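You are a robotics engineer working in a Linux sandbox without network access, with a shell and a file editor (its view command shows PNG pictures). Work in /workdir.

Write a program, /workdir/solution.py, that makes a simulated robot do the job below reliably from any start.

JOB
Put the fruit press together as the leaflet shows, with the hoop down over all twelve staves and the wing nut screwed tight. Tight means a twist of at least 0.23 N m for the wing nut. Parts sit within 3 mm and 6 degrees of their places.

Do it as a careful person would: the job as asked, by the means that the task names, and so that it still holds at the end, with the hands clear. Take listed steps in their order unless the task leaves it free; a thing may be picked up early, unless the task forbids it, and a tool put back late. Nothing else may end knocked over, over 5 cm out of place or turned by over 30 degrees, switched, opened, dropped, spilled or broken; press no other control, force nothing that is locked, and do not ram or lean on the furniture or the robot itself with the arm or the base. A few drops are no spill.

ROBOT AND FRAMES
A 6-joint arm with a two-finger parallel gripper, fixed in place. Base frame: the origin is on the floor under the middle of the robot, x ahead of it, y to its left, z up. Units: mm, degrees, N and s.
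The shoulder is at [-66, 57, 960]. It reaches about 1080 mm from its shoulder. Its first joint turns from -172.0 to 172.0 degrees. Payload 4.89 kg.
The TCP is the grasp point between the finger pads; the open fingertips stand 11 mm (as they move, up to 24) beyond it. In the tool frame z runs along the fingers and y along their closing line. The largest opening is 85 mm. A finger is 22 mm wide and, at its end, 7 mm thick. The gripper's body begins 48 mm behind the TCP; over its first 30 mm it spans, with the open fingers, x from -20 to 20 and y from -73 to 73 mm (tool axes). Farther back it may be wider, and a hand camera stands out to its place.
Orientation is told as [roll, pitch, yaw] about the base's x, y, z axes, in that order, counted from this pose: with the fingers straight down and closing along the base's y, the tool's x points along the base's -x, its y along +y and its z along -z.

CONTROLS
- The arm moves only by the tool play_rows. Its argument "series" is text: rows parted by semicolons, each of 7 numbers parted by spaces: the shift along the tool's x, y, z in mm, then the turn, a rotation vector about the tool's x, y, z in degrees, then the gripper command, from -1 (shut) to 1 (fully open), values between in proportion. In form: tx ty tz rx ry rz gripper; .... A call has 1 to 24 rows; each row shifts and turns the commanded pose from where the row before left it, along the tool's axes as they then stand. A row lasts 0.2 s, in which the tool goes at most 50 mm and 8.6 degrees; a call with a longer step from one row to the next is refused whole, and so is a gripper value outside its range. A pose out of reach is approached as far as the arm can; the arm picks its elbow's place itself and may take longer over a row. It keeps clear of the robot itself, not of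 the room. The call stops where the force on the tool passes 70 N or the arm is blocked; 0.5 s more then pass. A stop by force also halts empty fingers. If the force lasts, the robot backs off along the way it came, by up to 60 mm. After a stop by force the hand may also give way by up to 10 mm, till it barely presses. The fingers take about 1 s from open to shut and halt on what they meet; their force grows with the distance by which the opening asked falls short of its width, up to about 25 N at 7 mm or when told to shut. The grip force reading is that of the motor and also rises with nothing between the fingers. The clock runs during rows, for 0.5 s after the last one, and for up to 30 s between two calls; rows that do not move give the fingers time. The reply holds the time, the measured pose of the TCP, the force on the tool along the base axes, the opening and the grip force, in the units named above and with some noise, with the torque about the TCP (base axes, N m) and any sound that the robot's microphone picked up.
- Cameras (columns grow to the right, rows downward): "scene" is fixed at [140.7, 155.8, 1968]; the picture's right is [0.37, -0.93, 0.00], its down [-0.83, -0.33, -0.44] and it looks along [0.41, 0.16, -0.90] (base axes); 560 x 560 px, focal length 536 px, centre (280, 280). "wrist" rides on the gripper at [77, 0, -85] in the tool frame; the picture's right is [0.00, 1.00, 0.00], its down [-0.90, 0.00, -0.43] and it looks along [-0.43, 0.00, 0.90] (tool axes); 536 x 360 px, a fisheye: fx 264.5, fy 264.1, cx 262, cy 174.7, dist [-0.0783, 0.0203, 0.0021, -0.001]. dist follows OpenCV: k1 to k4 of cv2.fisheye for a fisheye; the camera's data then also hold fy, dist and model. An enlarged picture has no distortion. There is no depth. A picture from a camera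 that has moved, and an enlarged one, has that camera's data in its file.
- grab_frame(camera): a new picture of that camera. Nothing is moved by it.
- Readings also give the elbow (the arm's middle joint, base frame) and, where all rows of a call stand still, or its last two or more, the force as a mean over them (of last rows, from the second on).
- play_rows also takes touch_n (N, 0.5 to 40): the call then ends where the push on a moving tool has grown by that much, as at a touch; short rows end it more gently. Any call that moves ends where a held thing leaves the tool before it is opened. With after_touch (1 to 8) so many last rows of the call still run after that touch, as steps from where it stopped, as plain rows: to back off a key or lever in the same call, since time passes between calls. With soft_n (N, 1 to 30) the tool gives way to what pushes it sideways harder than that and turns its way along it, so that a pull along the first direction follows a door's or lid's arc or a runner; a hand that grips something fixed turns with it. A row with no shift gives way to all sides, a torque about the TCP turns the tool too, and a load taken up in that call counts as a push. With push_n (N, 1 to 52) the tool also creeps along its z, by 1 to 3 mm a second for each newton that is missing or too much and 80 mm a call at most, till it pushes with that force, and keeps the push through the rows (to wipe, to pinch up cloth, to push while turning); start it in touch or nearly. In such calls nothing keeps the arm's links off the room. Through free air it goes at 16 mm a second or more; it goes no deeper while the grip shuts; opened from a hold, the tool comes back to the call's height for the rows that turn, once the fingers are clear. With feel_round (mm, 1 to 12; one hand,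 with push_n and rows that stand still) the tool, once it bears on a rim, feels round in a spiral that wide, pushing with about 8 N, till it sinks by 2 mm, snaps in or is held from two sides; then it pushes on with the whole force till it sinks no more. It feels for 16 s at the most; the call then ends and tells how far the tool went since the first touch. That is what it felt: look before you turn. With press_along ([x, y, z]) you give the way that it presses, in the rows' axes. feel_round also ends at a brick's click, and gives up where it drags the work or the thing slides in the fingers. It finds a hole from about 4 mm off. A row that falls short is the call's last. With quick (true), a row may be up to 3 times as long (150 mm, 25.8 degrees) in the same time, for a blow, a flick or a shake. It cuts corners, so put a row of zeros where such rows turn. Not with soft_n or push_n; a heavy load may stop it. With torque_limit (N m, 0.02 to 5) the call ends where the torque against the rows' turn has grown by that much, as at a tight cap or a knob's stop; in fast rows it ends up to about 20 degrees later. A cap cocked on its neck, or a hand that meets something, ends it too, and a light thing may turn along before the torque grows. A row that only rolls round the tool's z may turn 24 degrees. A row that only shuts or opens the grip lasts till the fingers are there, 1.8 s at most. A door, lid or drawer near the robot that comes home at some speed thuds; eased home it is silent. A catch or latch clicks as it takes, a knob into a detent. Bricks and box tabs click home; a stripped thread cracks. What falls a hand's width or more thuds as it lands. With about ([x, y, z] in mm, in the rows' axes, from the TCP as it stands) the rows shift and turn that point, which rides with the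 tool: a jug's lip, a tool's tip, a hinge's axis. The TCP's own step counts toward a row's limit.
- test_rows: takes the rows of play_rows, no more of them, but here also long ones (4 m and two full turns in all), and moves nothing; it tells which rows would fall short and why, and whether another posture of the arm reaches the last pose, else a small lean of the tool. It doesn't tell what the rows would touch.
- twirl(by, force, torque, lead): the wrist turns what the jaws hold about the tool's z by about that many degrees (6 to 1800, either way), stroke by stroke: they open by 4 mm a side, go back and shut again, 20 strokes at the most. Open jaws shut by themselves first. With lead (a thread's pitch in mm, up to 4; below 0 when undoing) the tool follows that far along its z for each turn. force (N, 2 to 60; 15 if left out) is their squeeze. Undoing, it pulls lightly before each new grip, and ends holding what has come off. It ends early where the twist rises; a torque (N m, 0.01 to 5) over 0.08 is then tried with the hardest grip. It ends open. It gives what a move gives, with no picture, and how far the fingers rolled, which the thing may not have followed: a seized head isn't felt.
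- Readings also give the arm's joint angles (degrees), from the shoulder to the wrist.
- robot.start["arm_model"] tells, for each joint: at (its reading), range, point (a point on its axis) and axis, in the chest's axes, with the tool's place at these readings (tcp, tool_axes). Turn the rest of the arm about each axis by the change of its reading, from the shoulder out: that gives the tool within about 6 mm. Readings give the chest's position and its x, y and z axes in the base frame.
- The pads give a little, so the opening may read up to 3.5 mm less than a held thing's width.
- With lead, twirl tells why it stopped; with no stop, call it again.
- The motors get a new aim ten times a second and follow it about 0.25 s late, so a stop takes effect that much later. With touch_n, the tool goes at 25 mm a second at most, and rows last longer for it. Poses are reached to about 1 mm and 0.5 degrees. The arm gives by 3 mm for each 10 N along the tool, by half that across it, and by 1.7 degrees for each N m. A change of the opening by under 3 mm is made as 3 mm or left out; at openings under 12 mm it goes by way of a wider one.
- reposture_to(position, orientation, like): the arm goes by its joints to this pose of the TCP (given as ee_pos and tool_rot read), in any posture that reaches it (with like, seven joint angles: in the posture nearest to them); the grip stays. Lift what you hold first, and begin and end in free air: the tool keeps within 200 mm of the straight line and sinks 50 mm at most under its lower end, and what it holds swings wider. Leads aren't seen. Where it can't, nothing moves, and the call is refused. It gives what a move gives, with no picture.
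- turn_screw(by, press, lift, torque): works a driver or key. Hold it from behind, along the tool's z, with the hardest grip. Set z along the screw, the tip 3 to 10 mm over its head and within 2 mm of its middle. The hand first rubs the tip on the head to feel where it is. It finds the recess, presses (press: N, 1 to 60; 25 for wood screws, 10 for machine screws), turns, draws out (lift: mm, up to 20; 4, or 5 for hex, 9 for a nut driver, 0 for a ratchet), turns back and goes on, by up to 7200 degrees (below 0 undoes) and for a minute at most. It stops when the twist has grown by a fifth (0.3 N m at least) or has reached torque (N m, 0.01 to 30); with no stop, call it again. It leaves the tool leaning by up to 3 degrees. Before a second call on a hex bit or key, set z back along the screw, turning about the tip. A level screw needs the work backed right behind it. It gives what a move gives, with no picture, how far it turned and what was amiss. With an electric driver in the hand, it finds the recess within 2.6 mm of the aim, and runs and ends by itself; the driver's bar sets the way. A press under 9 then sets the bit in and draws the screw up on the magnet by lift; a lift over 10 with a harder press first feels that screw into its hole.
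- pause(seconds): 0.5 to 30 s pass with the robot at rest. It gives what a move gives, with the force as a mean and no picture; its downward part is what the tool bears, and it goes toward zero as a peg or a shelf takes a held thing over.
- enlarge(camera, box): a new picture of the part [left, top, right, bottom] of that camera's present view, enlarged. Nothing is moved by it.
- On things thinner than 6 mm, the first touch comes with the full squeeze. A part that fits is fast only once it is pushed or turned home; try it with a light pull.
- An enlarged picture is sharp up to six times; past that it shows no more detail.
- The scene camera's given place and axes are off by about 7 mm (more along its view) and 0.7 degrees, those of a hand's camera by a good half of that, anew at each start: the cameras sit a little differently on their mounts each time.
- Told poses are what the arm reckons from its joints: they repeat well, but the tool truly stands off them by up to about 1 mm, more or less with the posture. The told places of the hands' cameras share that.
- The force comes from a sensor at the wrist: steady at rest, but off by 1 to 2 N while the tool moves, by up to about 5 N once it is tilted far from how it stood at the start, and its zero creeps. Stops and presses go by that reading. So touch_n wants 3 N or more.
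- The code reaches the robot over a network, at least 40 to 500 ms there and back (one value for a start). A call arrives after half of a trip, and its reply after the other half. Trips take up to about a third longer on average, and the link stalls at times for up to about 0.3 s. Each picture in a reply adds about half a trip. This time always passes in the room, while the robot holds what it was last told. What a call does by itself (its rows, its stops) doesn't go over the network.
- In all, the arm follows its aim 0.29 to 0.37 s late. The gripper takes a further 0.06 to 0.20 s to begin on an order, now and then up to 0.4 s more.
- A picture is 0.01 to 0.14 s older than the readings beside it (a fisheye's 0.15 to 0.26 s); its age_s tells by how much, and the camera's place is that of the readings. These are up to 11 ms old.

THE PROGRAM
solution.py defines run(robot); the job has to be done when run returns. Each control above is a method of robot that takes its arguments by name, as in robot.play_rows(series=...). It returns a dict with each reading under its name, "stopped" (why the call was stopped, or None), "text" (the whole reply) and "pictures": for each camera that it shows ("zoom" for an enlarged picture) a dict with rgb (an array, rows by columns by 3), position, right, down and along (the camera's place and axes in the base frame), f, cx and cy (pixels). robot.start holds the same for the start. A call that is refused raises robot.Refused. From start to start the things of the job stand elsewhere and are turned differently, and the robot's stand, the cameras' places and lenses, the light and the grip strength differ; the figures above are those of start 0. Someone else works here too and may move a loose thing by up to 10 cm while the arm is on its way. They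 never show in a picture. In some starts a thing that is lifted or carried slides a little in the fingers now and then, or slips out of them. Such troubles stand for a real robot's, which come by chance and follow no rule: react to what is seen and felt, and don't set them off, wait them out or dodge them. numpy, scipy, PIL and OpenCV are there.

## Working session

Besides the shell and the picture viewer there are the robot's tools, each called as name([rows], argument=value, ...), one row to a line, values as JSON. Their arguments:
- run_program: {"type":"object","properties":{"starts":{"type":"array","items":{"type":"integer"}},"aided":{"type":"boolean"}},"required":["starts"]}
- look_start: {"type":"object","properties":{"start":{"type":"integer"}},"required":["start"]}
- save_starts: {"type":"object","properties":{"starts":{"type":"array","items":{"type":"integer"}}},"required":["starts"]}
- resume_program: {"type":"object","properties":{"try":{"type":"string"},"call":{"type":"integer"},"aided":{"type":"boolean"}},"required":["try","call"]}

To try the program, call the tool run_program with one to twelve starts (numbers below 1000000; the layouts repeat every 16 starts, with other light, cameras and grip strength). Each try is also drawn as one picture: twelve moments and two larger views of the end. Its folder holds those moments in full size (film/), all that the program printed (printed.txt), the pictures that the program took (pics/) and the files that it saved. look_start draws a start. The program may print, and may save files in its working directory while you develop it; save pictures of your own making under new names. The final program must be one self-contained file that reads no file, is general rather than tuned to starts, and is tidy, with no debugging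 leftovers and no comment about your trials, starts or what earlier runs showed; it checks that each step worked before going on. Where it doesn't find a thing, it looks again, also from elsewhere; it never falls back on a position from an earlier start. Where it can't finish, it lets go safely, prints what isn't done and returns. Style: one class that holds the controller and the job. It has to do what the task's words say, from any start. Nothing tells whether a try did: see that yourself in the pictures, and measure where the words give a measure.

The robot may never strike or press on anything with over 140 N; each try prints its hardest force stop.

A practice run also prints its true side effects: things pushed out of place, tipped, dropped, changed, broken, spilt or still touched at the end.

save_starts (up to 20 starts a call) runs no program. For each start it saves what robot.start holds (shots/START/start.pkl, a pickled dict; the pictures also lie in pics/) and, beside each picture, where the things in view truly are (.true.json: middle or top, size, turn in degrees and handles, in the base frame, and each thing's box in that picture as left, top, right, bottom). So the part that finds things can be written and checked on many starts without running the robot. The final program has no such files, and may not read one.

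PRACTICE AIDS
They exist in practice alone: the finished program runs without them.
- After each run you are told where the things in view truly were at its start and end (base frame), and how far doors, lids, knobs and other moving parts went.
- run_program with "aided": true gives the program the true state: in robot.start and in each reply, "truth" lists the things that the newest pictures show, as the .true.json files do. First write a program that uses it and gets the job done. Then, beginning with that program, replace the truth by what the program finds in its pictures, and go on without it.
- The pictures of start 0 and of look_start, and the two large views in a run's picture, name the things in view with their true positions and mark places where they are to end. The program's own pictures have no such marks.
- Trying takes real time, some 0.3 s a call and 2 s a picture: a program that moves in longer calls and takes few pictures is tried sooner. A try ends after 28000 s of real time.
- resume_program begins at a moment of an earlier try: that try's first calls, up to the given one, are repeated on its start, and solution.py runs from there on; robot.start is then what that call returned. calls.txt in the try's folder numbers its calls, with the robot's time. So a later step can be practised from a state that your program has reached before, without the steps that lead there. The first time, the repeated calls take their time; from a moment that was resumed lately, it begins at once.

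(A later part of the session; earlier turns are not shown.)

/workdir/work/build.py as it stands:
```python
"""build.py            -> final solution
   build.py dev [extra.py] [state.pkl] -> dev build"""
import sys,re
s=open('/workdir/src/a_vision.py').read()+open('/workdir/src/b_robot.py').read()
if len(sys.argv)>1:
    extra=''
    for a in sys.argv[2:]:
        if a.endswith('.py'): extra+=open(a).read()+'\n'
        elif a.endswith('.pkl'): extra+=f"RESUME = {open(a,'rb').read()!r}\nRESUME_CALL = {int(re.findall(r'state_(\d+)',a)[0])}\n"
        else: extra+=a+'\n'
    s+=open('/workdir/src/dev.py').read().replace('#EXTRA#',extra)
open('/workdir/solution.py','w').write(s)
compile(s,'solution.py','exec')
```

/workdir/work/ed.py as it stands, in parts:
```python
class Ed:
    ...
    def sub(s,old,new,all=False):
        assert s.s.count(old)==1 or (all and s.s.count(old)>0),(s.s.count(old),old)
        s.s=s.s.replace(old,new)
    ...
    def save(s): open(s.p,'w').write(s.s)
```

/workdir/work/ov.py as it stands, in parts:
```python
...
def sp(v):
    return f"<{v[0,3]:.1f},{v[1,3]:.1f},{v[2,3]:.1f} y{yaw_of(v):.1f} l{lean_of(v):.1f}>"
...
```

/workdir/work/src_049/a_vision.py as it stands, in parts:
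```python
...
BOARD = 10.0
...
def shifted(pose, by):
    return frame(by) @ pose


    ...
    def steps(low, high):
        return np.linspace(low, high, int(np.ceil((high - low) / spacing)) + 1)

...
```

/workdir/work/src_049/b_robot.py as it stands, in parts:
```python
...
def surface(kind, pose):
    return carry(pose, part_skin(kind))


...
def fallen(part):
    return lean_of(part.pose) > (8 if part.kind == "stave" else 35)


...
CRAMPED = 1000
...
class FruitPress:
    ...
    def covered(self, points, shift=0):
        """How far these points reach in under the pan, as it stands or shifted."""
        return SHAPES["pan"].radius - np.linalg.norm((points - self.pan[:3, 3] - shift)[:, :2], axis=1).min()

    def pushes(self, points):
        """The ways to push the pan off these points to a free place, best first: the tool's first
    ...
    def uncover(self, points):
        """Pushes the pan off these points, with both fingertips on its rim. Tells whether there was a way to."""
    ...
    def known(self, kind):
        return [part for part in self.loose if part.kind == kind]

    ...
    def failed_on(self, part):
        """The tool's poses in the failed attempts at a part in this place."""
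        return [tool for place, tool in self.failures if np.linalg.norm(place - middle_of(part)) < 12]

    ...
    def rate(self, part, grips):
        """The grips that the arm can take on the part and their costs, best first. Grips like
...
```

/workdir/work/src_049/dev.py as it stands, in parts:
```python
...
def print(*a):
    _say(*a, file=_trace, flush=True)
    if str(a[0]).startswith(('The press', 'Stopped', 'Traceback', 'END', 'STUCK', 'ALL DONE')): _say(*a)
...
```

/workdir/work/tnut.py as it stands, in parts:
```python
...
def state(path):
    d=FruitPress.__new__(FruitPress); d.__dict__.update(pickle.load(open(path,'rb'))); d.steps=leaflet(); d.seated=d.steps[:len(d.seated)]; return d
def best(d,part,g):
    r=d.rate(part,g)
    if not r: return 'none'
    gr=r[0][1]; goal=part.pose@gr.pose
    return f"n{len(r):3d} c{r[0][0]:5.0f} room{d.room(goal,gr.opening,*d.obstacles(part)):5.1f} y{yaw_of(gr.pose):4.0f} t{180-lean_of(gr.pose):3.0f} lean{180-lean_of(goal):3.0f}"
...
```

```bash
cd /workdir; sed -n 860,1180p src/b_robot.py
```

```text
        self.opening = 0
        chosen = self.travel([shifted(start, [0, 0, 100]), start, shifted(start, shift)] for start in starts)
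        if chosen is None:
            return False
        start = starts[chosen]
        if self.go(shifted(start, [0, 0, 5]), touch_n=5):
            self.go(shifted(start, [0, 0, -5]), touch_n=4)
            self.play([self.aim] * 2 + steps_between(self.aim, shifted(self.aim, shift), 6, 8),
                      push_n=6, press_along=list(-self.aim[2, :3]))
        self.aim = self.tool
        self.go(shifted(self.aim, [0, 0, 100]), stride=20)
        return True

    def move_aside(self, part):
        """Lifts a fallen round part and lays it on its side in the open. Tells whether there was a way to."""
        options = self.rate(part, side_grips(part.kind, (75, 90, 105, 120, 135)))
        if options and self.take(part, [grip for cost, grip in options if cost < CRAMPED + 200]):
            back = unit(np.cross(part.pose[:3, 2], [0, 0, 1])) * max(lean_of(part.pose) - 90, 0)
            points = surface(part.kind, frame(rotation=turn(back) @ part.pose[:3, :3]))
            self.set_down(frame(-np.r_[points[:, :2].mean(0), points[:, 2].min()], turn(back) @ part.pose[:3, :3]))
        return bool(options)

    def make_room(self, part):
        """Takes away the standing part that is nearest to this one, or else moves this one if it has fallen.
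        Tells whether there was a way to."""
        def gap(other):
            return gap_around(part, [(other.pose, SHAPES[other.kind].solids)])

        near = [other for other in self.loose if other is not part and not other.stray and gap(other) < 30]
        if not near:
            return fallen(part) and (self.drag(part) if part.kind == "stave" else self.move_aside(part))
        other = min(near, key=gap)
        step = next(step for step in self.steps if step.kind == other.kind)
        if self.take(other, [grip for _, grip in self.rate(other, step.grips)]):
            self.set_down()
        return True

    def stand_up(self, part):
        """Stands a part up on a free place. Where it lies cramped, that is tried by turns with making room."""
        options = self.rate(part, righting_grips(part.kind))
        cramped = not options or options[0][0] > CRAMPED
        if cramped != len(self.failed_on(part)) % 2 and self.make_room(part):
            self.lose(part)
        elif self.take(part, [grip for cost, grip in options if cost < CRAMPED + 200]):
            self.set_down()

    def free_places(self, rest):
        """The tool's poses that rest the held part in this pose on a free place of a board, best first.
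        A lying part's top is to point to the robot."""
        held, bodies = self.held, self.bodies()
        rack, board = (board.pose for board in self.boards)
        spots = [carry(board, [x, y, 0]) for x in range(-100, 101, 25) for y in range(-90, 91, 30)]
        spots += [carry(rack, [x, -128, 0]) for x in range(-100, 101, 50)]
        gaps = [min(gap_around(loose_part(held.kind, frame(spot)), bodies), 50) for spot in spots]
        ranks = np.argsort([abs(polar(self.arm, spot)[0] - 500) / 8 - gap for spot, gap in zip(spots, gaps)])
        for first in range(0, len(spots), 8):
            options = []
            for (rank, i), yaw in product(enumerate(ranks[first:first + 8]), range(0, 360, 30)):
                pose = upright(spots[i], yaw) @ rest
                goal = pose @ inverse(held.pose)
                cost = self.awkwardness(shifted(goal, [0, 0, 45]), goal, held.grip.opening, bodies, spots[i][2] - 3)
                if cost < CRAMPED and gap_around(loose_part(held.kind, pose), bodies) > 2:
                    options.append((cost + 2 * rank + 40 * pose[0, 2], goal))
            if options:
                return [goal for _, goal in sorted(options, key=lambda option: option[0])]
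        return []

    def set_down(self, rest=np.eye(4)):
        """Stands the held part on a free place, or lays it there in this pose."""
        held, goals = self.held, self.free_places(rest)
        chosen = self.travel([shifted(goal, [0, 0, 45]), goal] for goal in goals)
        if chosen is None:
            raise Stuck(f"the {held.kind} cannot be set down")
        if self.go(shifted(goals[chosen], [0, 0, 6]), touch_n=5):
            self.play([shifted(goals[chosen], [0, 0, z]) for z in np.arange(5, -16, -1.5)], touch_n=4)
        pose, lies = self.tool @ held.pose, lean_of(rest) > 1
        self.release()
        self.loose.append(loose_part(held.kind, pose if lies else upright(pose[:3, 3], yaw_of(pose)), stray=lies))

    def pick(self, step, grips):
        """Takes up a loose part for this step. Stray ones come first, as they may be in the way."""
        for _ in range(40):
            part = min(self.search(step.kind), key=lambda part: (
                len(self.failed_on(part)) // 3, not part.stray, part.score < SEEN - 0.04,
                polar(self.arm, part.pose[:3, 3])[0]))
            views = [] if part.stray else [self.review(part)]
            if None in views:
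                continue
            points, failures = surface(part.kind, part.pose), len(self.failed_on(part))
            trapped = points[:, 2].max() < self.level + 32 and self.covered(points) > -1
            if trapped and (not fallen(part) or failures % 3 == 2) and self.uncover(points):
                continue
            options = [] if fallen(part) else self.rate(part, grips)
            if not options or (options[0][0] > CRAMPED and failures % 3):
                self.stand_up(part)
            elif self.take(part, [grip for _, grip in options], views):
                return
        raise Stuck(f"the {step.name} could not be taken up")

    # ------------------------------------------------------------------------------ placing

    def over_seat(self, step, yaw, z, grip=None):
        """The tool's pose that holds the part, as it is held or with this grip, upright over its seat
        with its underside at z."""
        return self.pan @ upright([*step.seat[:2, 3], z], yaw) @ (grip.pose if grip else inverse(self.held.pose))

    def reaches_seat(self, step, grip):
        """Whether the arm gets the part down to its seat with this grip."""
        return any(all(posture(self.arm, self.over_seat(step, yaw, z, grip)) is not None
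                       for z in (SPINDLE_TOP + 25, SPINDLE_TOP / 2, step.seat[2, 3] - 15)) for yaw in step.yaws)

    def bring(self, step):
        """Takes the held part over its seat, turned so that the hand has most room. Returns the
        part's yaw on the pan, or None."""
        bodies, seat = self.bodies()[len(self.seated) + 1:], step.seat[2, 3]
        yaws = sorted(step.yaws, key=lambda yaw: self.awkwardness(
            *(self.over_seat(step, yaw, z) for z in (step.entry + 20, seat)),
            self.held.grip.opening, bodies, self.level))
        chosen = self.travel([self.over_seat(step, yaw, z) for z in (SPINDLE_TOP + 25, seat - 15)] for yaw in yaws)
        return None if chosen is None else yaws[chosen]

    def measure_held(self):
        """Measures how the part lies in the fingers, through which it may have slid."""
        kind, pose = self.held.kind, self.tool @ self.held.taken
        height = SHAPES[kind].height
        view = self.look(carry(pose, [0, 0, height / 2 - 5]), max(SHAPES[kind].radius, height / 2) + 20)
        view.blockers = view.blockers[:1]
        spread = {"stave": [0.4, 0.7, 2, 0.5, 1, 0.5], "hoop": [1.5, 1, 2, 2, 2, 0],
                  "nut": [1.5, 0.7, 2, 1, 2, 3]}.get(kind, [1.5, 0.7, 2, 0.7, 2, 0])
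        pivot = carry(inverse(pose) @ self.tool, [0, 0, 15])
        score, pose = max((refine([view], kind.replace("stave", "held stave"), shifted(pose, [0, 0, -slide]),
                                  spread, self.press_bodies(), pivot)
                           for slide in range(0, 29 if height > 50 else 15, 7)), key=lambda option: option[0])
        if score > LIKELY:
            self.held.pose = inverse(self.tool) @ pose

    def measure_pan(self, step):
        """Measures the pan from where the hand stands; tells whether it was where it had been."""
        return self.track_pan(self.look(carry(self.pan, [*step.seat[:2, 3] / 2, SOCKET_TOP]), 110))

    def rise(self, step, pose):
        """How far a part with this pose stands over the place where it should come to rest."""
        return pose[2, 3] - self.pan[2, 3] - step.rest

    def lower(self, step, yaw, offset):
        """Lowers the held part by touch, slowly through its entry, at an offset along the hand's
        level axes. A stave that meets the socket's rim feels round for it. Tells whether it went in."""
        aside = turn([0, 0, yaw_of(self.aim)])[:, :2] @ offset
        heights = [*np.arange(4, -4, -1.0) + step.entry, *np.linspace(step.entry - 4, step.rest - 15, 8)]
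        poses = [shifted(self.over_seat(step, yaw, z), aside) for z in heights]
        if self.go(shifted(poses[0], [0, 0, 8]), poses[0], touch_n=6):
            self.play(poses, touch_n=5)
        depth, gap = step.entry - step.rest, self.rise(step, self.tool @ self.held.pose)
        if step.kind == "stave" and abs(gap - depth) < 6:
            self.play([self.aim] * 3, push_n=6, feel_round=5, press_along=list(-self.aim[2, :3]))
            self.go(shifted(self.aim, [0, 0, -35]), touch_n=8)
        elif 2.5 < gap <= depth - 6:
            self.go(poses[-1], touch_n=12)
        return self.rise(step, self.tool @ self.held.pose) < np.clip(depth - 8, 4, 10)

    def place(self, step):
        """Sets the held part on its seat. Where it catches, it is lifted, measured anew and tried
        a little aside. Tells whether it got there."""
        for probe in PROBES:
            yaw = self.bring(step)
            if yaw is None:
                continue
            self.measure_held()
            if not self.measure_pan(step):
                self.refind_pan()
            elif self.lower(step, yaw, probe):
                return True
        return False

    def release(self, opening=None):
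        opening, self.held = opening or self.held.grip.width + 10, None
        self.set_jaws(opening)
        self.go(shifted(self.aim, [0, 0, 25]), stride=12)

    def locate(self, step):
        """Looks at the press; returns the step's part if it is on or over its seat, else None."""
        slant, rises, yaws, spread = 20, (0, 12), [0], [0.5, 0.5, 3, 0, 0, 0]
        if step.kind == "stave":
            slant, rises, spread = 40, [0], [0.5, 0.5, 0.3, 0.8, 0.8, 0]
        elif step.kind == "hoop":
            spread[3:5] = 2, 2
        elif step.kind == "nut":
            yaws, spread[5] = range(0, 180, 20), 4
        for swing in (0, 70, -70):
            view = self.view_of(carry(self.pan, [0, 0, 100]), 125, 300, slant, swing)
            if not self.track_pan(view):
                view = self.refind_pan()
            others = self.press_bodies()[:len(self.seated)]
            score, pose = max((refine([view], step.kind, self.pan @ step.seat @ upright([0, 0, rise], yaw),
                                      spread, others) for rise, yaw in product(rises, yaws)),
                              key=lambda option: option[0])
            if score > SEEN:
                return loose_part(step.kind, pose, score, True)
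        return None

    def fit_in(self, step):
        """Brings a part to the step's seat and checks that it is there; the nut only to the thread.
        Returns the part's pose."""
        choices = sorted([step.grips, step.spare], key=lambda grips: not self.reaches_seat(step, grips[0]))
        for _ in range(10):
            with suppress(Slipped):
                self.pick(step, choices[0])
                if not self.place(step):
                    self.set_down()
                    choices.reverse()
                    continue
                self.release()
            place = self.tool[:3, 3]
            self.seated.append(step)
            part = self.locate(step)
            if part and self.rise(step, part.pose) < 4:
                return part.pose
            self.seated.pop()
            if part:
                self.loose.append(part)
            else:
                self.spills.append(place)
                self.hunt(place)
        raise Stuck(f"the {step.name} could not be seated")

    # ----------------------------------------------------------------------------- the nut

    def roll(self, angle, stride, lead=0.0, **options):
        """Screws the hand along its own axis, clockwise from above if the angle is positive."""
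        angles = np.linspace(0, angle, int(np.ceil(abs(angle) / stride)) + 1)[1:]
        return self.play([self.aim @ upright([0, 0, lead * done / 360], done) for done in angles], **options)

    def spin(self, start, first_turn):
        """Turns the gripped nut on by half turns; tells whether it has met resistance."""
        for angle in [first_turn] + [180] * 7:
            if not self.roll(angle, 20, lead=4, torque_limit=0.12):
                return True
            self.set_jaws(80)
            self.roll(-180, 23, lead=4)
            self.true_up(frame(start[:3, 3], self.aim[:3, :3]))
            self.set_jaws(0)
        return False

    def twist(self, idle, span):
        """Turns the gripped nut slowly on, the fingers coming to bear on its wings; tells whether
        it got tight within this span."""
        while span > 0:
            lack = TIGHT - (self.moment[2] - idle)
            if lack < 0:
                return True
            angle = np.clip(1.5 + lack / 0.08, 2, 6)
            self.roll(angle, 2)
            span -= angle
        return False

    def tighten(self, step, nut):
        """Screws the nut down and twists it tight."""
        last_yaw = polar(self.arm, nut[:3, 3])[1] - 75
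        snug = False
        for _ in range(10):
            down = self.rise(step, nut) < -5.5
            first_turn = (yaw_of(nut) - last_yaw) % 180
            grip = step.grips[0]
            start = upright([*self.pan[:2, 3], self.level + step.seat[2, 3] + 4], last_yaw + first_turn) @ grip.pose
            self.opening = grip.opening
            if self.travel([[shifted(start, [0, 0, 45])]]) is None:
                continue
            if self.go(start, touch_n=5):
                self.true_up(start)
            idle = self.moment[2]
            self.set_jaws(0)
            tight = False
            if snug and down:
                tight = self.twist(idle, first_turn + 90)
            elif snug:
                self.roll(first_turn - 210, 20, torque_limit=0.3)
                snug = False
            else:
                snug = self.spin(start, first_turn + 1)
            self.release(grip.opening + 10)
            seen = self.locate(step)
            if seen is None:
                raise Stuck("the wing nut is no longer to be seen on the spindle")
            nut = seen.pose
            if tight and self.rise(step, nut) < -5.5:
                return
        raise Stuck("the wing nut did not get tight")

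    # ----------------------------------------------------------------------------- the job

    def withdraw(self):
        """Puts down what is still held, and takes the open hand up and clear of the press."""
        with suppress(Slipped, Stuck, self.robot.Refused):
            if self.held:
                self.set_down()
        with suppress(Slipped):
            if self.held:
                self.go(shifted(self.aim, [0, 0, self.level - self.aim[2, 3]]), touch_n=5)
                self.release()
        self.opening = min(max(self.width, self.opening), OPEN)
        self.straighten()

    def assemble(self):
        try:
            self.find_pan()
            self.survey()
            for step in self.steps:
                pose = self.fit_in(step)
            self.tighten(self.steps[-1], pose)
            print("The press is assembled and its wing nut is tight.")
        except (Stuck, self.robot.Refused) as trouble:
            undone = [step.name for step in self.steps[len(self.seated):]] + ["tightening the wing nut"]
            print(f"Stopped: {trouble}. Not done: {', '.join(undone)}.")
        self.withdraw()


def run(robot):
    FruitPress(robot).assemble()
```

```bash
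cd /workdir; cat work/ed.py; cat work/tnut.py | head -50; ls runs/049_start540 | head -80; cat src/dev.py | sed -n 1,140p
```

```text
class Ed:
    def __init__(s,p='/workdir/src/b_robot.py'): s.p=p; s.s=open(p).read()
    def sub(s,old,new,all=False):
        assert s.s.count(old)==1 or (all and s.s.count(old)>0),(s.s.count(old),old)
        s.s=s.s.replace(old,new)
    def between(s,a,b,new):
        i=s.s.index(a); j=s.s.index(b,i+1) if b else len(s.s)
        s.s=s.s[:i]+new+s.s[j:]
    def save(s): open(s.p,'w').write(s.s)
from ov import *
import re
def state(path):
    d=FruitPress.__new__(FruitPress); d.__dict__.update(pickle.load(open(path,'rb'))); d.steps=leaflet(); d.seated=d.steps[:len(d.seated)]; return d
def best(d,part,g):
    r=d.rate(part,g)
    if not r: return 'none'
    gr=r[0][1]; goal=part.pose@gr.pose
    return f"n{len(r):3d} c{r[0][0]:5.0f} room{d.room(goal,gr.opening,*d.obstacles(part)):5.1f} y{yaw_of(gr.pose):4.0f} t{180-lean_of(gr.pose):3.0f} lean{180-lean_of(goal):3.0f}"
Y=(0,28,152,180,208,332)
if __name__=='__main__':
  for run in sorted(glob.glob('../runs/04[36]_start5*')):
    m=re.search(r'#(\d+) t\d+ real\d+ > fit_in\(wing nut\)',open(run+'/trace.txt').read())
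    if not m: continue
    d=state(f'{run}/state_{int(m[1]):04d}.pkl'); k=d.known('nut')
    if not k: continue
    p=k[0]
    print(run[-12:],int(run[-3:])%16,sp(p.pose),'|',best(d,p,d.steps[-1].grips),'|',best(d,p,grips(28,44,4,(0,8,15,25,35,45),Y)),'|',best(d,p,righting_grips('nut')))
    if run.endswith('529'):
        p.pose=frame([764.1,503.6,904.3],turn([0,25.5,0])@turn([0,0,-3.6])); p.stray=True
        print('   slipped',sp(p.pose),'|',best(d,p,d.steps[-1].grips),'|',best(d,p,grips(28,44,4,(0,8,15,25,35,45),Y)),'|',best(d,p,grips(28,44,4,(55,65),Y)),'|',best(d,p,righting_grips('nut')), d.leaflet[0][0][:3,3])
calls.txt
film
film.png
log.pkl
pics
printed.txt
solution.py
state_0052.pkl
state_0065.pkl
state_0079.pkl
state_0092.pkl
state_0107.pkl
state_0119.pkl
state_0134.pkl
state_0147.pkl
state_0162.pkl
state_0174.pkl
state_0188.pkl
state_0201.pkl
state_0218.pkl
state_0230.pkl
state_0246.pkl
state_0258.pkl
state_0273.pkl
state_0286.pkl
state_0301.pkl
state_0313.pkl
state_0327.pkl
state_0339.pkl
state_0356.pkl
state_0370.pkl
state_0386.pkl
state_0398.pkl
state_0414.pkl
state_0426.pkl
state_0442.pkl
state_0455.pkl
state_0470.pkl
state_0482.pkl
state_0497.pkl
state_0509.pkl
state_0631.pkl
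state_0645.pkl
state_1326.pkl
state_1341.pkl
state_1353.pkl
state_1367.pkl
state_1380.pkl
state_1394.pkl
trace.txt


# ======================================================================= DEV ONLY
import pickle, time, traceback
_say = print
_trace = open('trace.txt', 'w')
def print(*a):
    _say(*a, file=_trace, flush=True)
    if str(a[0]).startswith(('The press', 'Stopped', 'Traceback', 'END', 'STUCK', 'ALL DONE')): _say(*a)
np.set_printoptions(suppress=True, precision=1, linewidth=200)


def short(v):
    if isinstance(v, np.ndarray) and v.shape == (4, 4):
        lean = lean_of(v)
        return f"<{v[0,3]:.1f},{v[1,3]:.1f},{v[2,3]:.1f} y{yaw_of(v):.1f} l{min(lean,180-lean):.1f}>"
    if isinstance(v, SimpleNamespace):
        if hasattr(v, 'rgb'): return f"view{getattr(v,'n','')}"
        if hasattr(v, 'name'): return v.name
        if hasattr(v, 'kind'): return f"{v.kind}{short(v.pose)}" + (f"s{v.score:.2f}" if hasattr(v, 'score') else '')
        return 'ns'
    if isinstance(v, (float, np.floating)): return f"{v:.2f}"
    if isinstance(v, (list, tuple)):
        return '[' + ','.join(short(x) for x in v[:6]) + (',..' if len(v) > 6 else '') + ']'
    return str(v)[:60]


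class Spy:
    def __init__(s, robot): s.r = robot; s.start = robot.start; s.Refused = robot.Refused; s.n = 0; s.last = robot.start; s.t = 0
    def __getattr__(s, name):
        def call(**kw):
            s.n += 1
            r = getattr(s.r, name)(**kw); s.last = r; s.t = r.get('time', s.t)
            if any(w in r['text'] for w in ('sound', 'hear', 'thud', 'click', 'crack', 'left the')): print('      TEXT', [l for l in r['text'].split('\n') if any(w in l for w in ('sound', 'hear', 'thud', 'click', 'crack', 'left the'))])
            if name == 'test_rows' and 'would fall short' in r: print('      SHORT', r['text'][:110])
            if name == 'play_rows' and any(w in r['text'] for w in ('out of reach', 'leant')): print('      REACH', [l[:150] for l in r['text'].split('\n') if 'reach' in l or 'leant' in l])
            if (r.get('stopped') and 'as much as was asked' not in r['stopped']) or name in ('twirl',):
                print(f"      #{s.n} {name} stopped={str(r.get('stopped')).replace('the force on the tool changed by as much as was asked','TOUCH').split('; the commanded pose now')[0]}", {k: v for k, v in r.items() if not k.startswith('stopped') and k not in ('stopped','text','time','ee_pos','tool_rot','force','moment','gripper_width','gripper_force','joint angles','elbow','pictures','chest position','chest axes','truth',"joints allow a turn about the tool's z of")})
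            return r
        return call


class Dev(FruitPress):
    def __init__(s, robot):
        s.depth = 0; s.log = []; s.t0 = time.time()
        super().__init__(Spy(robot))
    def play(s, poses, **o):
        ok = super().play(poses, **o)
        e = inverse(s.tool) @ poses[-1]
        if VERBOSE or not ok or 'torque_limit' in o or (len(s.seated) == 20 and not s.held):
            print('  ' * s.depth + f"#{s.robot.n} t{s.robot.t:.0f} play{ {k: v for k, v in o.items() if k != 'press_along'} } n{len(poses)} ok={ok} {short(s.tool)} err{s.tool[:3,3]-poses[-1][:3,3]}{turn_vector(e[:3,:3])} F{s.force} M[{s.moment[0]:.2f} {s.moment[1]:.2f} {s.moment[2]:.2f}] w{s.width}")
        return ok
    def true_up(s, goal):
        n, m = s.robot.n, inverse(s.tool) @ goal
        super().true_up(goal)
        if s.robot.n > n: print('  ' * s.depth + f'#{n} trued {m[:3,3]} {turn_vector(m[:3,:3])} -> {(inverse(s.tool) @ goal)[:3,3]}')
    def travel(s, plans, *a):
        r = super().travel(plans, *a)
        if r != 0: print('  ' * s.depth + f'#{s.robot.n} travel = {r}')
        s.j1 = min(getattr(s, 'j1', 99), s.angles[0])
        return r
    def rate(s, part, grips):
        t = time.time(); r = super().rate(part, grips)
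        if r:
            g = r[0][1]
            print('  ' * s.depth + f'#{s.robot.n} rate {short(part)} n{len(r)} cost {r[0][0]:.0f} w{g.width} o{g.opening} {short(part.pose @ g.pose)} room {s.room(part.pose @ g.pose, g.opening, *s.obstacles(part)):.1f} {time.time()-t:.1f}s')
        else: print('  ' * s.depth + f'#{s.robot.n} rate {short(part)} NONE')
        return r
    def remeasure(s, part, views):
        before = part.pose; r = super().remeasure(part, views)
        if not r or part.stray or not hasattr(views[-1], 'spot'): print('  ' * s.depth + f"remeasure {part.kind} {short(before)} -> {short(part.pose)} = {r} near {support(views[-1:], part.kind, part.pose, s.bodies(part)):.2f} view{views[-1].n}")
        return r
    def admit(s, parts, least):
        n = len(s.loose); super().admit(parts, least)
        print('  ' * s.depth + '  admit', ' '.join(short(p) for p in s.loose[n:]), '| of', [parts[0].kind, 'stray' if parts[0].stray else 'up', least] if parts else '', [round(p.score, 2) for p in sorted(parts, key=lambda p: -p.score)[:5]] if n else '')
    def forget(s, *parts):
        if parts and not s.held: print('  ' * s.depth + '  forget', ' '.join(short(p) for p in parts))
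        super().forget(*parts)
    def look(s, point, radius):
        v = super().look(point, radius); v.n = len(s.log)
        ok, jpg = cv2.imencode('.jpg', v.rgb, [cv2.IMWRITE_JPEG_QUALITY, 97, cv2.IMWRITE_JPEG_SAMPLING_FACTOR, cv2.IMWRITE_JPEG_SAMPLING_FACTOR_444])
        s.log.append(dict(png=jpg, told=v.told, f=v.f, centre=v.centre, tool=s.tool, width=s.width, mount=s.mount.copy(), point=point, call=s.robot.n, pan=s.pan, held=s.held and (s.held.kind, s.held.pose), nseated=len(s.seated), loose=[(p.kind, p.pose) for p in s.loose], boards=[b.pose for b in s.boards]))
        return v
    def state(s):
        st = {k: v for k, v in s.__dict__.items() if k not in ('robot', 'log', 'lens', 'depth', 't0', 'steps') and not callable(v)}
        st['seated'] = [0] * len(s.seated)
        return st


def traced_method(name):
    inner = getattr(FruitPress, name)
    def method(s, *a, **k):
        if name in CHECKPOINTS:
            pickle.dump(s.state(), open(f'state_{s.robot.n:04d}.pkl', 'wb'))
        if name in HEADS: print('  ' * s.depth + f"#{s.robot.n} t{s.robot.t:.0f} real{time.time()-s.t0:.0f} > {name}({','.join(short(x) for x in a)})")
        s.depth += 1; before = s.held and s.held.pose; n0 = len(LAST)
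        try: r = inner(s, *a, **k)
        finally: s.depth -= 1
        print('  ' * s.depth + f"#{s.robot.n} {name}({','.join(short(x) for x in a[:3])}) = {short(r)}" + (f"  pan{short(s.pan)} mount{np.round(s.mount,2).tolist()}" if name == 'calibrate' else '') + (f"  pan{short(s.pan)} s{short(LAST[n0:])}" if name == 'track_pan' else '') + (f" s{short(LAST[n0:])} moved{short(inverse(before) @ s.held.pose)}{turn_vector((inverse(before) @ s.held.pose)[:3,:3])} w{s.width}" if name == 'measure_held' and s.held else '') + (f" gap{s.rise(a[0], s.tool @ s.held.pose):.1f}" if name == 'lower' and s.held else '') + (f" s{max(LAST[-{'nut':18,'stave':1}.get(a[0].kind,2):]):.2f} rel{short(inverse(s.pan @ a[0].seat) @ r.pose)}" if name == 'locate' and r is not None else '') + (f" Mz{s.moment[2]:.2f} {short(s.tool)}" if name in ('twist', 'spin') else '') + (f" w{s.width}" if name == 'grasp' else ''))
        return r
    return method


LAST = [0]
_refine = refine
def refine(*a, **k):
    r = _refine(*a, **k); LAST.append(r[0])
    return r
VERBOSE = False
CHECKPOINTS = ('fit_in', 'place', 'tighten')
HEADS = ('fit_in', 'tighten', 'hunt', 'set_down')
QUIET = ('note', 'play', 'go', 'set_jaws', 'within_reach', 'overhead', 'travel', 'look', 'vantages', 'route', 'view_of', 'bodies', 'press_bodies', 'refit', 'room', 'survey', 'seat_of', 'over_seat', 'gap', 'hiding_pan', 'awkwardness', 'measure_pan', 'obstacles', 'rate', 'remeasure', 'admit', 'forget', 'missing', 'refuted', 'search', 'standing', 'strays', 'reaches_seat', 'release', 'rise', 'roll', 'assemble', 'slabs', 'rests', 'showing', 'known', 'failed_on', 'sweep', 'lose', 'take', 'true_up', 'free_places', 'measure_board', 'covered', 'pushes', 'can_follow')
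for _name, _f in list(vars(FruitPress).items()):
    if callable(_f) and not _name.startswith('_') and _name not in QUIET:
        setattr(Dev, _name, traced_method(_name))
RESUME = None
MAIN = lambda d: d.assemble()
#EXTRA#


def run(robot):
    if RESUME is not None:
        st = pickle.loads(RESUME)
        d = Dev.__new__(Dev); d.depth = 0; d.log = []; d.t0 = time.time(); d.__dict__.update(st)
        d.robot = Spy(robot); d.robot.n = RESUME_CALL
        d.lens = make_view(robot.grab_frame(camera='wrist')['pictures']['wrist']); d.robot.n += 1
        d.steps = leaflet(); d.seated = d.steps[:len(d.seated)]
        d.find_pan = d.survey = lambda: None
        d.fit_in = lambda step, inner=d.fit_in: None if any(step is s for s in d.seated) else inner(step)
    else:
        d = Dev(robot)
    try:
        MAIN(d)
    except Exception:
        print(traceback.format_exc())
    finally:
        print('END real', time.time() - d.t0, 'sim', d.robot.t, 'calls', d.robot.n, 'pics', len(d.log), 'min j1', getattr(d, 'j1', None))
        pickle.dump(d.log, open('log.pkl', 'wb'))
```

```bash
cd /workdir; grep -n "fit_in(block" runs/049_start540/trace.txt; awk '/#645 /,0' runs/049_start540/trace.txt | grep -v "^ *admit\|track_pan" | cut -c1-190 | head -70
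```

```text
260:#470 t982 real2041 > fit_in(block 1)
276:#497 fit_in(block 1) = <530.4,256.4,1035.8 y177.3 l0.0>
277:#497 t1029 real2116 > fit_in(block 2)
343:#645 fit_in(block 2) = <530.2,256.8,1053.4 y176.9 l0.0>
344:#645 t1313 real2534 > fit_in(block 3)
628:#1341 fit_in(block 3) = <535.8,242.3,1070.7 y-179.2 l0.0>
  #645 locate(block 2) = block<530.2,256.8,1053.4 y176.9 l0.0>s0.79 s0.79 rel<0.3,-0.0,1.2 y0.0 l0.0>
#645 fit_in(block 2) = <530.2,256.8,1053.4 y176.9 l0.0>
#645 t1313 real2534 > fit_in(block 3)
    #649 review(block<655.1,210.4,899.2 y-0.0 l0.0>s0.57) = view122
    #649 rate block<655.1,210.4,899.2 y-0.0 l0.0>s0.57 n62 cost 1074 w54 o70 <653.4,213.4,923.1 y120.0 l10.0> room -4.3 0.8s
    #653 t1334 play{'touch_n': 6} n8 ok=False <653.3,213.6,970.7 y120.0 l9.9> err[-0.1  0.2  9.6][ 0.4 -0.1 -0.1] F[1.3 0.  1.2] M[-0.01 0.08 0.05] w69.9
    #653 travel = None
      forget block<655.1,210.4,899.2 y-0.0 l0.0>s0.57
    #653 t1334 real2561 > hunt([655.1 210.4 908.2])
    #671 hunt([655.1 210.4 908.2]) = None
    #675 review(block<655.2,210.3,899.2 y-0.0 l0.0>s0.60) = view127
    #675 rate block<655.2,210.3,899.2 y-0.0 l0.0>s0.60 n62 cost 1130 w54 o70 <655.2,206.8,923.1 y-90.0 l10.0> room -6.1 0.7s
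      #675 rate block<655.2,210.3,899.2 y-0.0 l0.0>s0.60 n105 cost 1132 w54 o70 <655.2,218.9,924.1 y90.0 l35.0> room -6.6 1.3s
      #675 make_room(block<655.2,210.3,899.2 y-0.0 l0.0>s0.60) = False
      #679 t1391 play{'touch_n': 6} n8 ok=False <655.1,218.2,1046.4 y90.0 l34.7> err[-0.1 -0.7 84.3][0.1 0.3 0.1] F[0.5 2.  1.2] M[-0.15 0.02 0.03] w69.9
      #679 travel = None
        forget block<655.2,210.3,899.2 y-0.0 l0.0>s0.60
      #679 t1391 real2650 > hunt([655.2 210.3 908.2])
        #682 trued [-1.2 -0.4 -0.3] [-0.1  0.2  0.1] -> [-0.  -0.4 -0.4]
      #697 hunt([655.2 210.3 908.2]) = None
    #697 stand_up(block<655.2,210.3,899.2 y-0.0 l0.0>s0.60) = None
    #701 review(block<655.4,210.3,899.2 y-0.0 l0.0>s0.58) = view132
    #701 rate block<655.4,210.3,899.2 y-0.0 l0.0>s0.58 n62 cost 1136 w54 o70 <656.2,208.9,924.2 y120.0 l25.0> room -7.6 0.8s
      #701 rate block<655.4,210.3,899.2 y-0.0 l0.0>s0.58 n105 cost 1152 w54 o70 <659.8,202.8,924.1 y-60.0 l35.0> room -13.2 1.3s
      remeasure block <655.4,210.3,899.2 y-0.0 l0.0> -> <656.0,210.3,899.3 y-0.0 l0.0> = True near 0.94 view133
        #708 t1455 play{'touch_n': 5} n4 ok=False <661.1,203.1,931.8 y-60.1 l34.8> err[0.8 0.3 7.6][0.3 0.2 0.1] F[ 0.6 -0.5 -1.4] M[0.16 0.11 0.01] w69.9
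      #709 grasp(block<656.0,210.3,899.3 y-0.0 l0.0>s0.58,ns) = False w69.9
        forget block<656.0,210.3,899.3 y-0.0 l0.0>s0.58
      #709 t1457 real2757 > hunt([656.  210.3 908.3])
      #726 hunt([656.  210.3 908.3]) = None
    #726 stand_up(block<656.0,210.3,899.3 y-0.0 l0.0>s0.58) = None
      #729 trued [ 1.5 -0.3 -0.9] [-0.4  0.   0. ] -> [-0.1  0.4 -0.1]
    #731 review(block<655.5,210.4,899.2 y-0.0 l0.0>s0.59) = view138
    #731 rate block<655.5,210.4,899.2 y-0.0 l0.0>s0.59 n62 cost 1136 w54 o70 <658.8,209.5,923.1 y-15.0 l10.0> room -9.7 0.8s
    #735 t1510 play{'touch_n': 6} n8 ok=False <658.3,209.1,984.7 y-15.2 l9.1> err[-0.5 -0.4 23.6][ 0.6 -0.9 -0.3] F[ 1.1 -0.1  0.4] M[0.01 0.16 0.02] w69.9
    #735 travel = None
      forget block<655.5,210.4,899.2 y-0.0 l0.0>s0.59
    #735 t1510 real2843 > hunt([655.5 210.4 908.2])
      #738 trued [-3.9  0.3 -0.2] [0.3 0.8 0.1] -> [0.  0.5 0.4]
    #753 hunt([655.5 210.4 908.2]) = None
    #753 t1535 real2902 > hunt([ 617.   160.1 1163.5])
    #770 hunt([ 617.   160.1 1163.5]) = None
    #770 t1572 real2959 > hunt([530.  456.6 899.3])
    #787 hunt([530.  456.6 899.3]) = None
    #787 t1607 real3006 > hunt([530.   56.6 899.3])
    #804 hunt([530.   56.6 899.3]) = None
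    #804 t1638 real3049 > hunt([530.  256.6 899.3])
    #821 hunt([530.  256.6 899.3]) = None
    #821 t1671 real3096 > hunt([530.  656.6 899.3])
      #824 trued [ 1.3 -0.2 -0.7] [ 0.1 -0.3 -0. ] -> [ 0.1 -0.3 -0.4]
      #837 trued [-0.4 -1.   1. ] [-0.2 -0.  -0.1] -> [-0.1  0.3 -0.6]
    #839 hunt([530.  656.6 899.3]) = None
    #839 t1700 real3131 > hunt([ 530.  -143.4  899.3])
      #855 trued [0.6 0.6 1.5] [-0.  -0.1 -0. ] -> [ 0.4 -0.5  0.4]
    #857 hunt([ 530.  -143.4  899.3]) = None
    #857 t1732 real3167 > hunt([ 617.   160.1 1163.5])
      #869 trued [-0.6 -0.5 -1.1] [-0.1 -0.1  0.1] -> [0.  0.7 0.2]
    #875 hunt([ 617.   160.1 1163.5]) = None
    #875 t1765 real3207 > hunt([640.4 456.9 899.2])
    #891 hunt([640.4 456.9 899.2]) = None
    #891 t1795 real3245 > hunt([640.4  56.9 899.2])
    #908 hunt([640.4  56.9 899.2]) = None
    #908 t1827 real3285 > hunt([640.4 256.9 899.2])
    #924 hunt([640.4 256.9 899.2]) = None
    #924 t1858 real3325 > hunt([640.4 656.9 899.2])
    #940 hunt([640.4 656.9 899.2]) = None
    #940 t1888 real3359 > hunt([ 640.4 -143.1  899.2])
    #957 hunt([ 640.4 -143.1  899.2]) = None
    #957 t1919 real3393 > hunt([ 617.   160.1 1163.5])
    #973 hunt([ 617.   160.1 1163.5]) = None
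```

```bash
cd /workdir/work; cp -r ../src src_050_pre; cat > e50.py <<'EOF'
from ed import Ed
e=Ed()
e.sub('''    def pushes(self, points):
        """The ways to push the pan off these points to a free place, best first: the tool's first
        pose at the rim, and the shift."""''','''    def pushes(self, points, gap):
        """The ways to push the pan off these points by the gap and to a free place, best first: the
        tool's first pose at the rim, and the shift."""''')
e.sub("max(self.covered(points, shift), -12)","max(self.covered(points, shift), -gap)")
e.sub("    def uncover(self, points):","    def uncover(self, points, gap=12):")
e.sub("self.pushes(points), 60","self.pushes(points, gap), 60")
e.sub('''            trapped = points[:, 2].max() < self.level + 32 and self.covered(points) > -1
            if trapped and (not fallen(part) or failures % 3 == 2) and self.uncover(points):
                continue
            options = [] if fallen(part) else self.rate(part, grips)
            if not options or (options[0][0] > CRAMPED and failures % 3):
''','''            options = [] if fallen(part) else self.rate(part, grips)
            cramped = not options or options[0][0] > CRAMPED
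            trapped = not fallen(part) and points[:, 2].max() < self.level + 32 and self.covered(points) > -1
            hemmed_in = cramped and points[:, 2].min() < self.level + BOARD + 4 and self.covered(points) > -20
            if (trapped and self.uncover(points)) or (hemmed_in and failures % 3 == 2 and self.uncover(points, 40)):
                continue
            if not options or (cramped and failures % 3):
''')
e.save()
EOF
python e50.py; cd ..; python work/build.py; cat work/ov.py | head -20; cd work; cat > t50.py <<'EOF'
from tnut import *
d=state('../runs/049_start540/state_0645.pkl')
p=d.known('block')[0]
pts=surface(p.kind,p.pose)
print(sp(p.pose), sp(d.pan), d.covered(pts), len(d.failed_on(p)), [ (q.kind, sp(q.pose)) for q in d.loose])
import time; t=time.time()
P=d.pushes(pts,40)
print(len(P), time.time()-t)
for s,sh in P[:5]: print(sp(s), sh.round(0))
if P:
    d.pan=shifted(d.pan,P[0][1]*(1-7/np.linalg.norm(P[0][1])))
    print(d.covered(pts), best(d,p,d.steps[-3].grips))
EOF
python t50.py
```

```text
import sys,pickle,time,glob; sys.path.insert(0,'/workdir/work')
from mont import mont
exec(open('/workdir/src/a_vision.py').read()+open('/workdir/src/b_robot.py').read())
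np.set_printoptions(suppress=True,precision=1,linewidth=200)
def sp(v):
    return f"<{v[0,3]:.1f},{v[1,3]:.1f},{v[2,3]:.1f} y{yaw_of(v):.1f} l{lean_of(v):.1f}>"
def overlay(v,items,scale=2,others=()):
    im=cv2.resize(v.rgb,None,fx=scale,fy=scale,interpolation=cv2.INTER_CUBIC).copy()
    for kind,pose in items:
        pts,d,g=outline(v,kind,pose,others)
        if not len(pts): continue
        px=project(v,carry(pose,pts))
        for (x,y),gg in zip(px,g):
            cv2.circle(im,(int(round((x+.5)*scale-.5)),int(round((y+.5)*scale-.5))),1,[(0,255,0),(0,255,255),(255,0,255),(0,0,255)][gg%4],-1)
    return im
def load(run):
    d=sorted(glob.glob(f'/workdir/runs/{run}') or glob.glob(f'/workdir/runs/{run}*'))[-1]
    return pickle.load(open(d+'/log.pkl','rb'))
def view(l,mount=None):
    t=l['told']
<655.4,210.4,898.9 y-0.0 l0.0> <530.4,256.8,899.2 y176.9 l0.0> -4.245475721388573 3 [('washer', '<405.2,445.2,909.1 y-0.0 l0.0>'), ('nut', '<634.4,427.8,909.1 y0.4 l0.0>'), ('block', '<655.4,210.4,898.9 y-0.0 l0.0>')]
18 0.4636650085449219
<619.5,167.7,955.1 y135.0 l145.0> [-37.  37.   0.]
<617.4,169.8,955.1 y135.0 l155.0> [-37.  37.   0.]
<617.4,343.8,955.1 y-135.0 l155.0> [-51. -51.   0.]
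<615.2,172.0,954.4 y135.0 l165.0> [-37.  37.   0.]
<634.3,196.8,954.4 y150.0 l165.0> [-45.  26.   0.]
-46.28754469843909 n 62 c   58 room  0.4 y -60 t 10 lean 10
```

```bash
cd /workdir; python work/build.py dev runs/049_start540/state_0645.pkl
```

```text
(no output)
```

resume_program(try="049_start540", call=645)

```text
start 540: the program ran to its end; ended at 1829 s after 252 calls; force stops 0; side effects: none; picture: runs/050_start540/film.png
truly, at the start (base frame, mm): fruit press pan middle [520.0, 257.0, 1008.0], turned -93.0 degrees; beech stave middle [465.0, 612.0, 962.0], turned -90.0 degrees; beech stave middle [465.0, 555.0, 962.0], turned -90.0 degrees; beech stave middle [465.0, 498.0, 962.0], turned -90.0 degrees; beech stave middle [525.0, 612.0, 962.0], turned -90.0 degrees; beech stave middle [525.0, 555.0, 962.0], turned -90.0 degrees; beech stave middle [525.0, 498.0, 962.0], turned -90.0 degrees; beech stave middle [585.0, 612.0, 962.0], turned -90.0 degrees; beech stave middle [585.0, 555.0, 962.0], turned -90.0 degrees; beech stave middle [585.0, 498.0, 962.0], turned -90.0 degrees; beech stave middle [645.0, 612.0, 962.0], turned -90.0 degrees; beech stave middle [645.0, 555.0, 962.0], turned -90.0 degrees; beech stave middle [645.0, 498.0, 962.0], turned -90.0 degrees; strainer disc middle [422.0, 52.0, 919.0], turned -19.0 degrees; pressing ram middle [440.0, -128.0, 955.0], turned -13.0 degrees; basket hoop middle [623.0, -71.0, 924.0], turned -90.0 degrees
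truly, at the end (base frame, mm): fruit press pan middle [493.0, 284.0, 1008.0], turned -93.0 degrees; beech stave middle [537.0, 336.0, 994.0], turned 147.0 degrees; beech stave middle [556.0, 251.0, 994.0], turned -123.0 degrees; beech stave middle [501.0, 222.0, 994.0], turned 177.0 degrees; beech stave middle [452.0, 317.0, 994.0], turned -123.0 degrees; beech stave middle [532.0, 229.0, 994.0], turned -152.0 degrees; beech stave middle [442.0, 287.0, 994.0], turned -93.0 degrees; beech stave middle [506.0, 345.0, 994.0], turned 177.0 degrees; beech stave middle [566.0, 281.0, 994.0], turned -93.0 degrees; beech stave middle [471.0, 232.0, 994.0], turned 147.0 degrees; beech stave middle [449.0, 256.0, 994.0], turned 117.0 degrees; beech stave middle [475.0, 339.0, 994.0], turned -152.0 degrees; strainer disc middle [505.0, 285.0, 951.0], turned 50.0 degrees; pressing ram middle [505.0, 284.0, 990.0], turned 27.0 degrees; basket hoop middle [504.0, 285.0, 1048.0], turned -62.0 degrees; round pressing block middle [505.0, 284.0, 1080.0], turned -91.0 degrees
The press is assembled and its wing nut is tight.
END real 1030.9797072410583 sim 1828.6 calls 897 pics 31 min j1 -49.7
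```

```bash
cd /workdir; grep -v "^ *admit\|track_pan" runs/050_start540/trace.txt | cut -c1-170 | head -60; python work/build.py; awk 'length>120' solution.py | wc -l; python -m pyflakes solution.py 2>&1 | head; grep -n "#" solution.py | grep -v "^[0-9]*:# ---\|    # ---" | head -30; sed -n 1,40p solution.py
```

```text
#646 t0 real2 > fit_in(block 3)
    #650 review(block<655.3,210.4,899.2 y-0.0 l0.0>s0.57) = view0
    #650 rate block<655.3,210.4,899.2 y-0.0 l0.0>s0.57 n62 cost 1074 w54 o70 <653.6,213.4,923.1 y120.0 l10.0> room -4.3 0.7s
    #654 t1334 play{'touch_n': 6} n8 ok=False <653.3,213.7,971.0 y120.1 l9.8> err[-0.3  0.3  9.9][ 0.2 -0.2  0.1] F[ 1.1 -0.1  1.1] M[0.01 0.08 0.04] w69.9
    #654 travel = None
      forget block<655.3,210.4,899.2 y-0.0 l0.0>s0.57
    #654 t1334 real23 > hunt([655.3 210.4 908.2])
    #672 hunt([655.3 210.4 908.2]) = None
    #676 review(block<655.4,210.5,899.2 y-0.0 l0.0>s0.59) = view5
    #676 rate block<655.4,210.5,899.2 y-0.0 l0.0>s0.59 n62 cost 1130 w54 o70 <655.4,207.0,923.1 y-90.0 l10.0> room -6.1 0.7s
      #676 rate block<655.4,210.5,899.2 y-0.0 l0.0>s0.59 n105 cost 1132 w54 o70 <655.4,219.2,924.2 y90.0 l35.0> room -6.6 1.2s
      #676 make_room(block<655.4,210.5,899.2 y-0.0 l0.0>s0.59) = False
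      #680 t1392 play{'touch_n': 6} n8 ok=False <655.3,218.5,1045.9 y90.1 l35.0> err[-0.1 -0.7 83.7][ 0.2 -0.   0.2] F[0.7 1.8 2. ] M[-0.04 0.02 0.03] w69.9
      #680 travel = None
        forget block<655.4,210.5,899.2 y-0.0 l0.0>s0.59
      #680 t1392 real96 > hunt([655.4 210.5 908.2])
      #697 hunt([655.4 210.5 908.2]) = None
    #697 stand_up(block<655.4,210.5,899.2 y-0.0 l0.0>s0.59) = None
    #701 review(block<655.3,210.4,899.2 y-0.0 l0.0>s0.57) = view10
    #701 rate block<655.3,210.4,899.2 y-0.0 l0.0>s0.57 n62 cost 1135 w54 o70 <656.1,209.1,924.2 y120.0 l25.0> room -7.5 0.7s
        #712 trued [-1.  -0.8  0.1] [-0.   0.2  0.1] -> [-0.1 -0.3  0.2]
        #715 spot_pan(view11,[530.  256.8 899.1],130) = [0.37,<504.7,288.0,899.2 y25.3 l0.0>]
      #719 refind_pan() = view12
    #719 uncover([[682.3 210.4 899.2]
 [682.3 210.4 903.7]
 [682.3 210.4 908.,40) = True
    #723 review(block<655.2,210.3,899.2 y-0.0 l0.0>s0.57) = view13
    #723 rate block<655.2,210.3,899.2 y-0.0 l0.0>s0.57 n62 cost 102 w54 o70 <658.6,211.2,923.1 y15.0 l10.0> room 17.8 0.7s
    remeasure block <655.2,210.3,899.2 y-0.0 l0.0> -> <655.3,210.3,899.4 y-0.0 l0.0> = True near 0.88 view14
    #731 grasp(block<655.3,210.3,899.4 y-0.0 l0.0>s0.57,ns) = True w54.0
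  #731 pick(block 3,[ns,ns,ns,ns,ns,ns,..]) = None
    #734 bring(block 3) = 195.00
    #735 measure_held() = None s[0.87,0.85,0.13] moved<-0.3,-0.2,-0.1 y-0.0 l0.2>[ 0.   0.2 -0. ] w54.0
      #738 t1505 play{'touch_n': 5} n16 ok=False <507.5,285.1,1095.2 y27.3 l10.3> err[ 0.3 -0.5 14.9][-0.3  0.1 -0.2] F[ 1.3 -0.2 -0.2] M[0.03 0.21 0.05] w54.0
    #738 lower(block 3,195.00,[0. 0.]) = True gap-0.1
  #738 place(block 3) = True
  #745 locate(block 3) = block<503.9,283.0,1071.4 y177.5 l0.0>s0.71 s0.71 rel<-0.3,0.6,1.2 y-0.0 l0.0>
#745 fit_in(block 3) = <503.9,283.0,1071.4 y177.5 l0.0>
#745 t1515 real258 > fit_in(washer)
    #749 review(washer<404.9,445.3,909.2 y-0.0 l0.0>s0.69) = view18
    #749 rate washer<404.9,445.3,909.2 y-0.0 l0.0>s0.69 n64 cost 0 w40 o56 <404.9,445.3,933.3 y30.0 l0.0> room 27.7 0.6s
    remeasure washer <404.9,445.3,909.2 y-0.0 l0.0> -> <404.8,445.5,909.3 y-0.0 l0.0> = True near 0.92 view19
    #757 grasp(washer<404.8,445.5,909.3 y-0.0 l0.0>s0.69,ns) = True w38.0
  #757 pick(washer,[ns,ns,ns,ns,ns,ns,..]) = None
    #760 bring(washer) = 180.00
    #761 measure_held() = None s[0.90,0.89,0.26] moved<-0.4,0.3,0.3 y-0.0 l0.1>[ 0.1  0.  -0. ] w38.0
      #764 t1547 play{'touch_n': 5} n16 ok=False <504.0,283.0,1113.3 y27.6 l0.4> err[ 0.4 -0.3 15.4][0.3 0.  0.1] F[0.4 0.  0.1] M[0.03 0.02 0.04] w38.0
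    #764 lower(washer,180.00,[0. 0.]) = True gap0.4
  #764 place(washer) = True
  #771 locate(washer) = washer<504.0,283.2,1088.9 y177.5 l0.0>s0.71 s0.71 rel<-0.2,0.4,0.7 y0.0 l0.0>
#771 fit_in(washer) = <504.0,283.2,1088.9 y177.5 l0.0>
#771 t1557 real319 > fit_in(wing nut)
      #774 trued [-0.3 -0.8 -1.2] [-0.1 -0.1  0.2] -> [ 0.5 -0.2  0.1]
    #776 review(nut<633.8,427.5,909.2 y0.2 l0.0>s0.59) = view23
    #776 rate nut<633.8,427.5,909.2 y0.2 l0.0>s0.59 n28 cost 0 w28 o44 <633.8,427.5,937.0 y28.2 l0.0> room 19.2 0.3s
    remeasure nut <633.8,427.5,909.2 y0.2 l0.0> -> <633.9,427.6,909.3 y-0.0 l0.0> = True near 0.77 view24
    #784 grasp(nut<633.9,427.6,909.3 y-0.0 l0.0>s0.59,ns) = True w27.6
  #784 pick(wing nut,[ns,ns,ns,ns,ns,ns,..]) = None
    #787 bring(wing nut) = 180.00
    #788 measure_held() = None s[0.64,0.60,0.25] moved<0.2,-0.1,-0.6 y0.1 l0.6>[-0.1 -0.6  0.1] w27.6
0
python3.13: No module named pyflakes
"""Puts the fruit press together in the leaflet's order.

Every part is found by fitting its outline to pictures of the hand camera, which is first
calibrated on the pan. A part is measured again in the fingers before it is set in, and is
lowered by touch. The hand leans, so that the tall spindle passes beside its palm.

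Lengths are in mm and angles in degrees. Poses are 4 x 4 matrices; a part's frame lies in the
middle of its underside, with z along its axis.
"""
from contextlib import suppress
from functools import lru_cache, partial
from itertools import combinations, islice, product
from types import SimpleNamespace

import cv2
import numpy as np
from scipy.ndimage import maximum_filter
from scipy.spatial.transform import Rotation

# ---------------------------------------------------------------------------------- shapes

PAN_FLOOR, SOCKET_TOP, SPINDLE_TOP = 42.0, 62.0, 216.5
SOCKET_RADIUS = 62.0
BOARD = 10.0
STAVE = (-12.6, 12.6, -4.6, 4.6, 0.4, 104.6)
STAVE_MIDDLE, NUT_MIDDLE = np.array([0, 0, 52.5]), np.array([0, 0, 16])
RACK_SLOTS = np.array(list(product((-90, -30, 30, 90), (-57, 0, 57), [0])))
RAILS = [x + side for x in (-90, -30, 30, 90) for side in (-8, 8)]


def shape(height, radius, solids, circles=(), sides=(), lines=()):
    """A part's model. Solids are rings (r0, r1, z0, z1) or boxes (x0, x1, y0, y1, z0, z1); its
    outline is made of circles (r, z), cylinder sides (r, z0, z1) and groups of straight lines."""
    return SimpleNamespace(height=height, radius=radius, solids=solids, circles=circles,
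                           sides=sides, lines=lines)


def at_each_socket(*lines):
    """Lines given for one socket, repeated for all twelve."""
    return [Rotation.from_euler("z", angle, degrees=True).apply(line)
```

```bash
cd /workdir; cp -r src work/src_051; cp solution.py work/final_051.py; grep -c "DEV ONLY\|pickle\|open(" solution.py
```

```text
0
```

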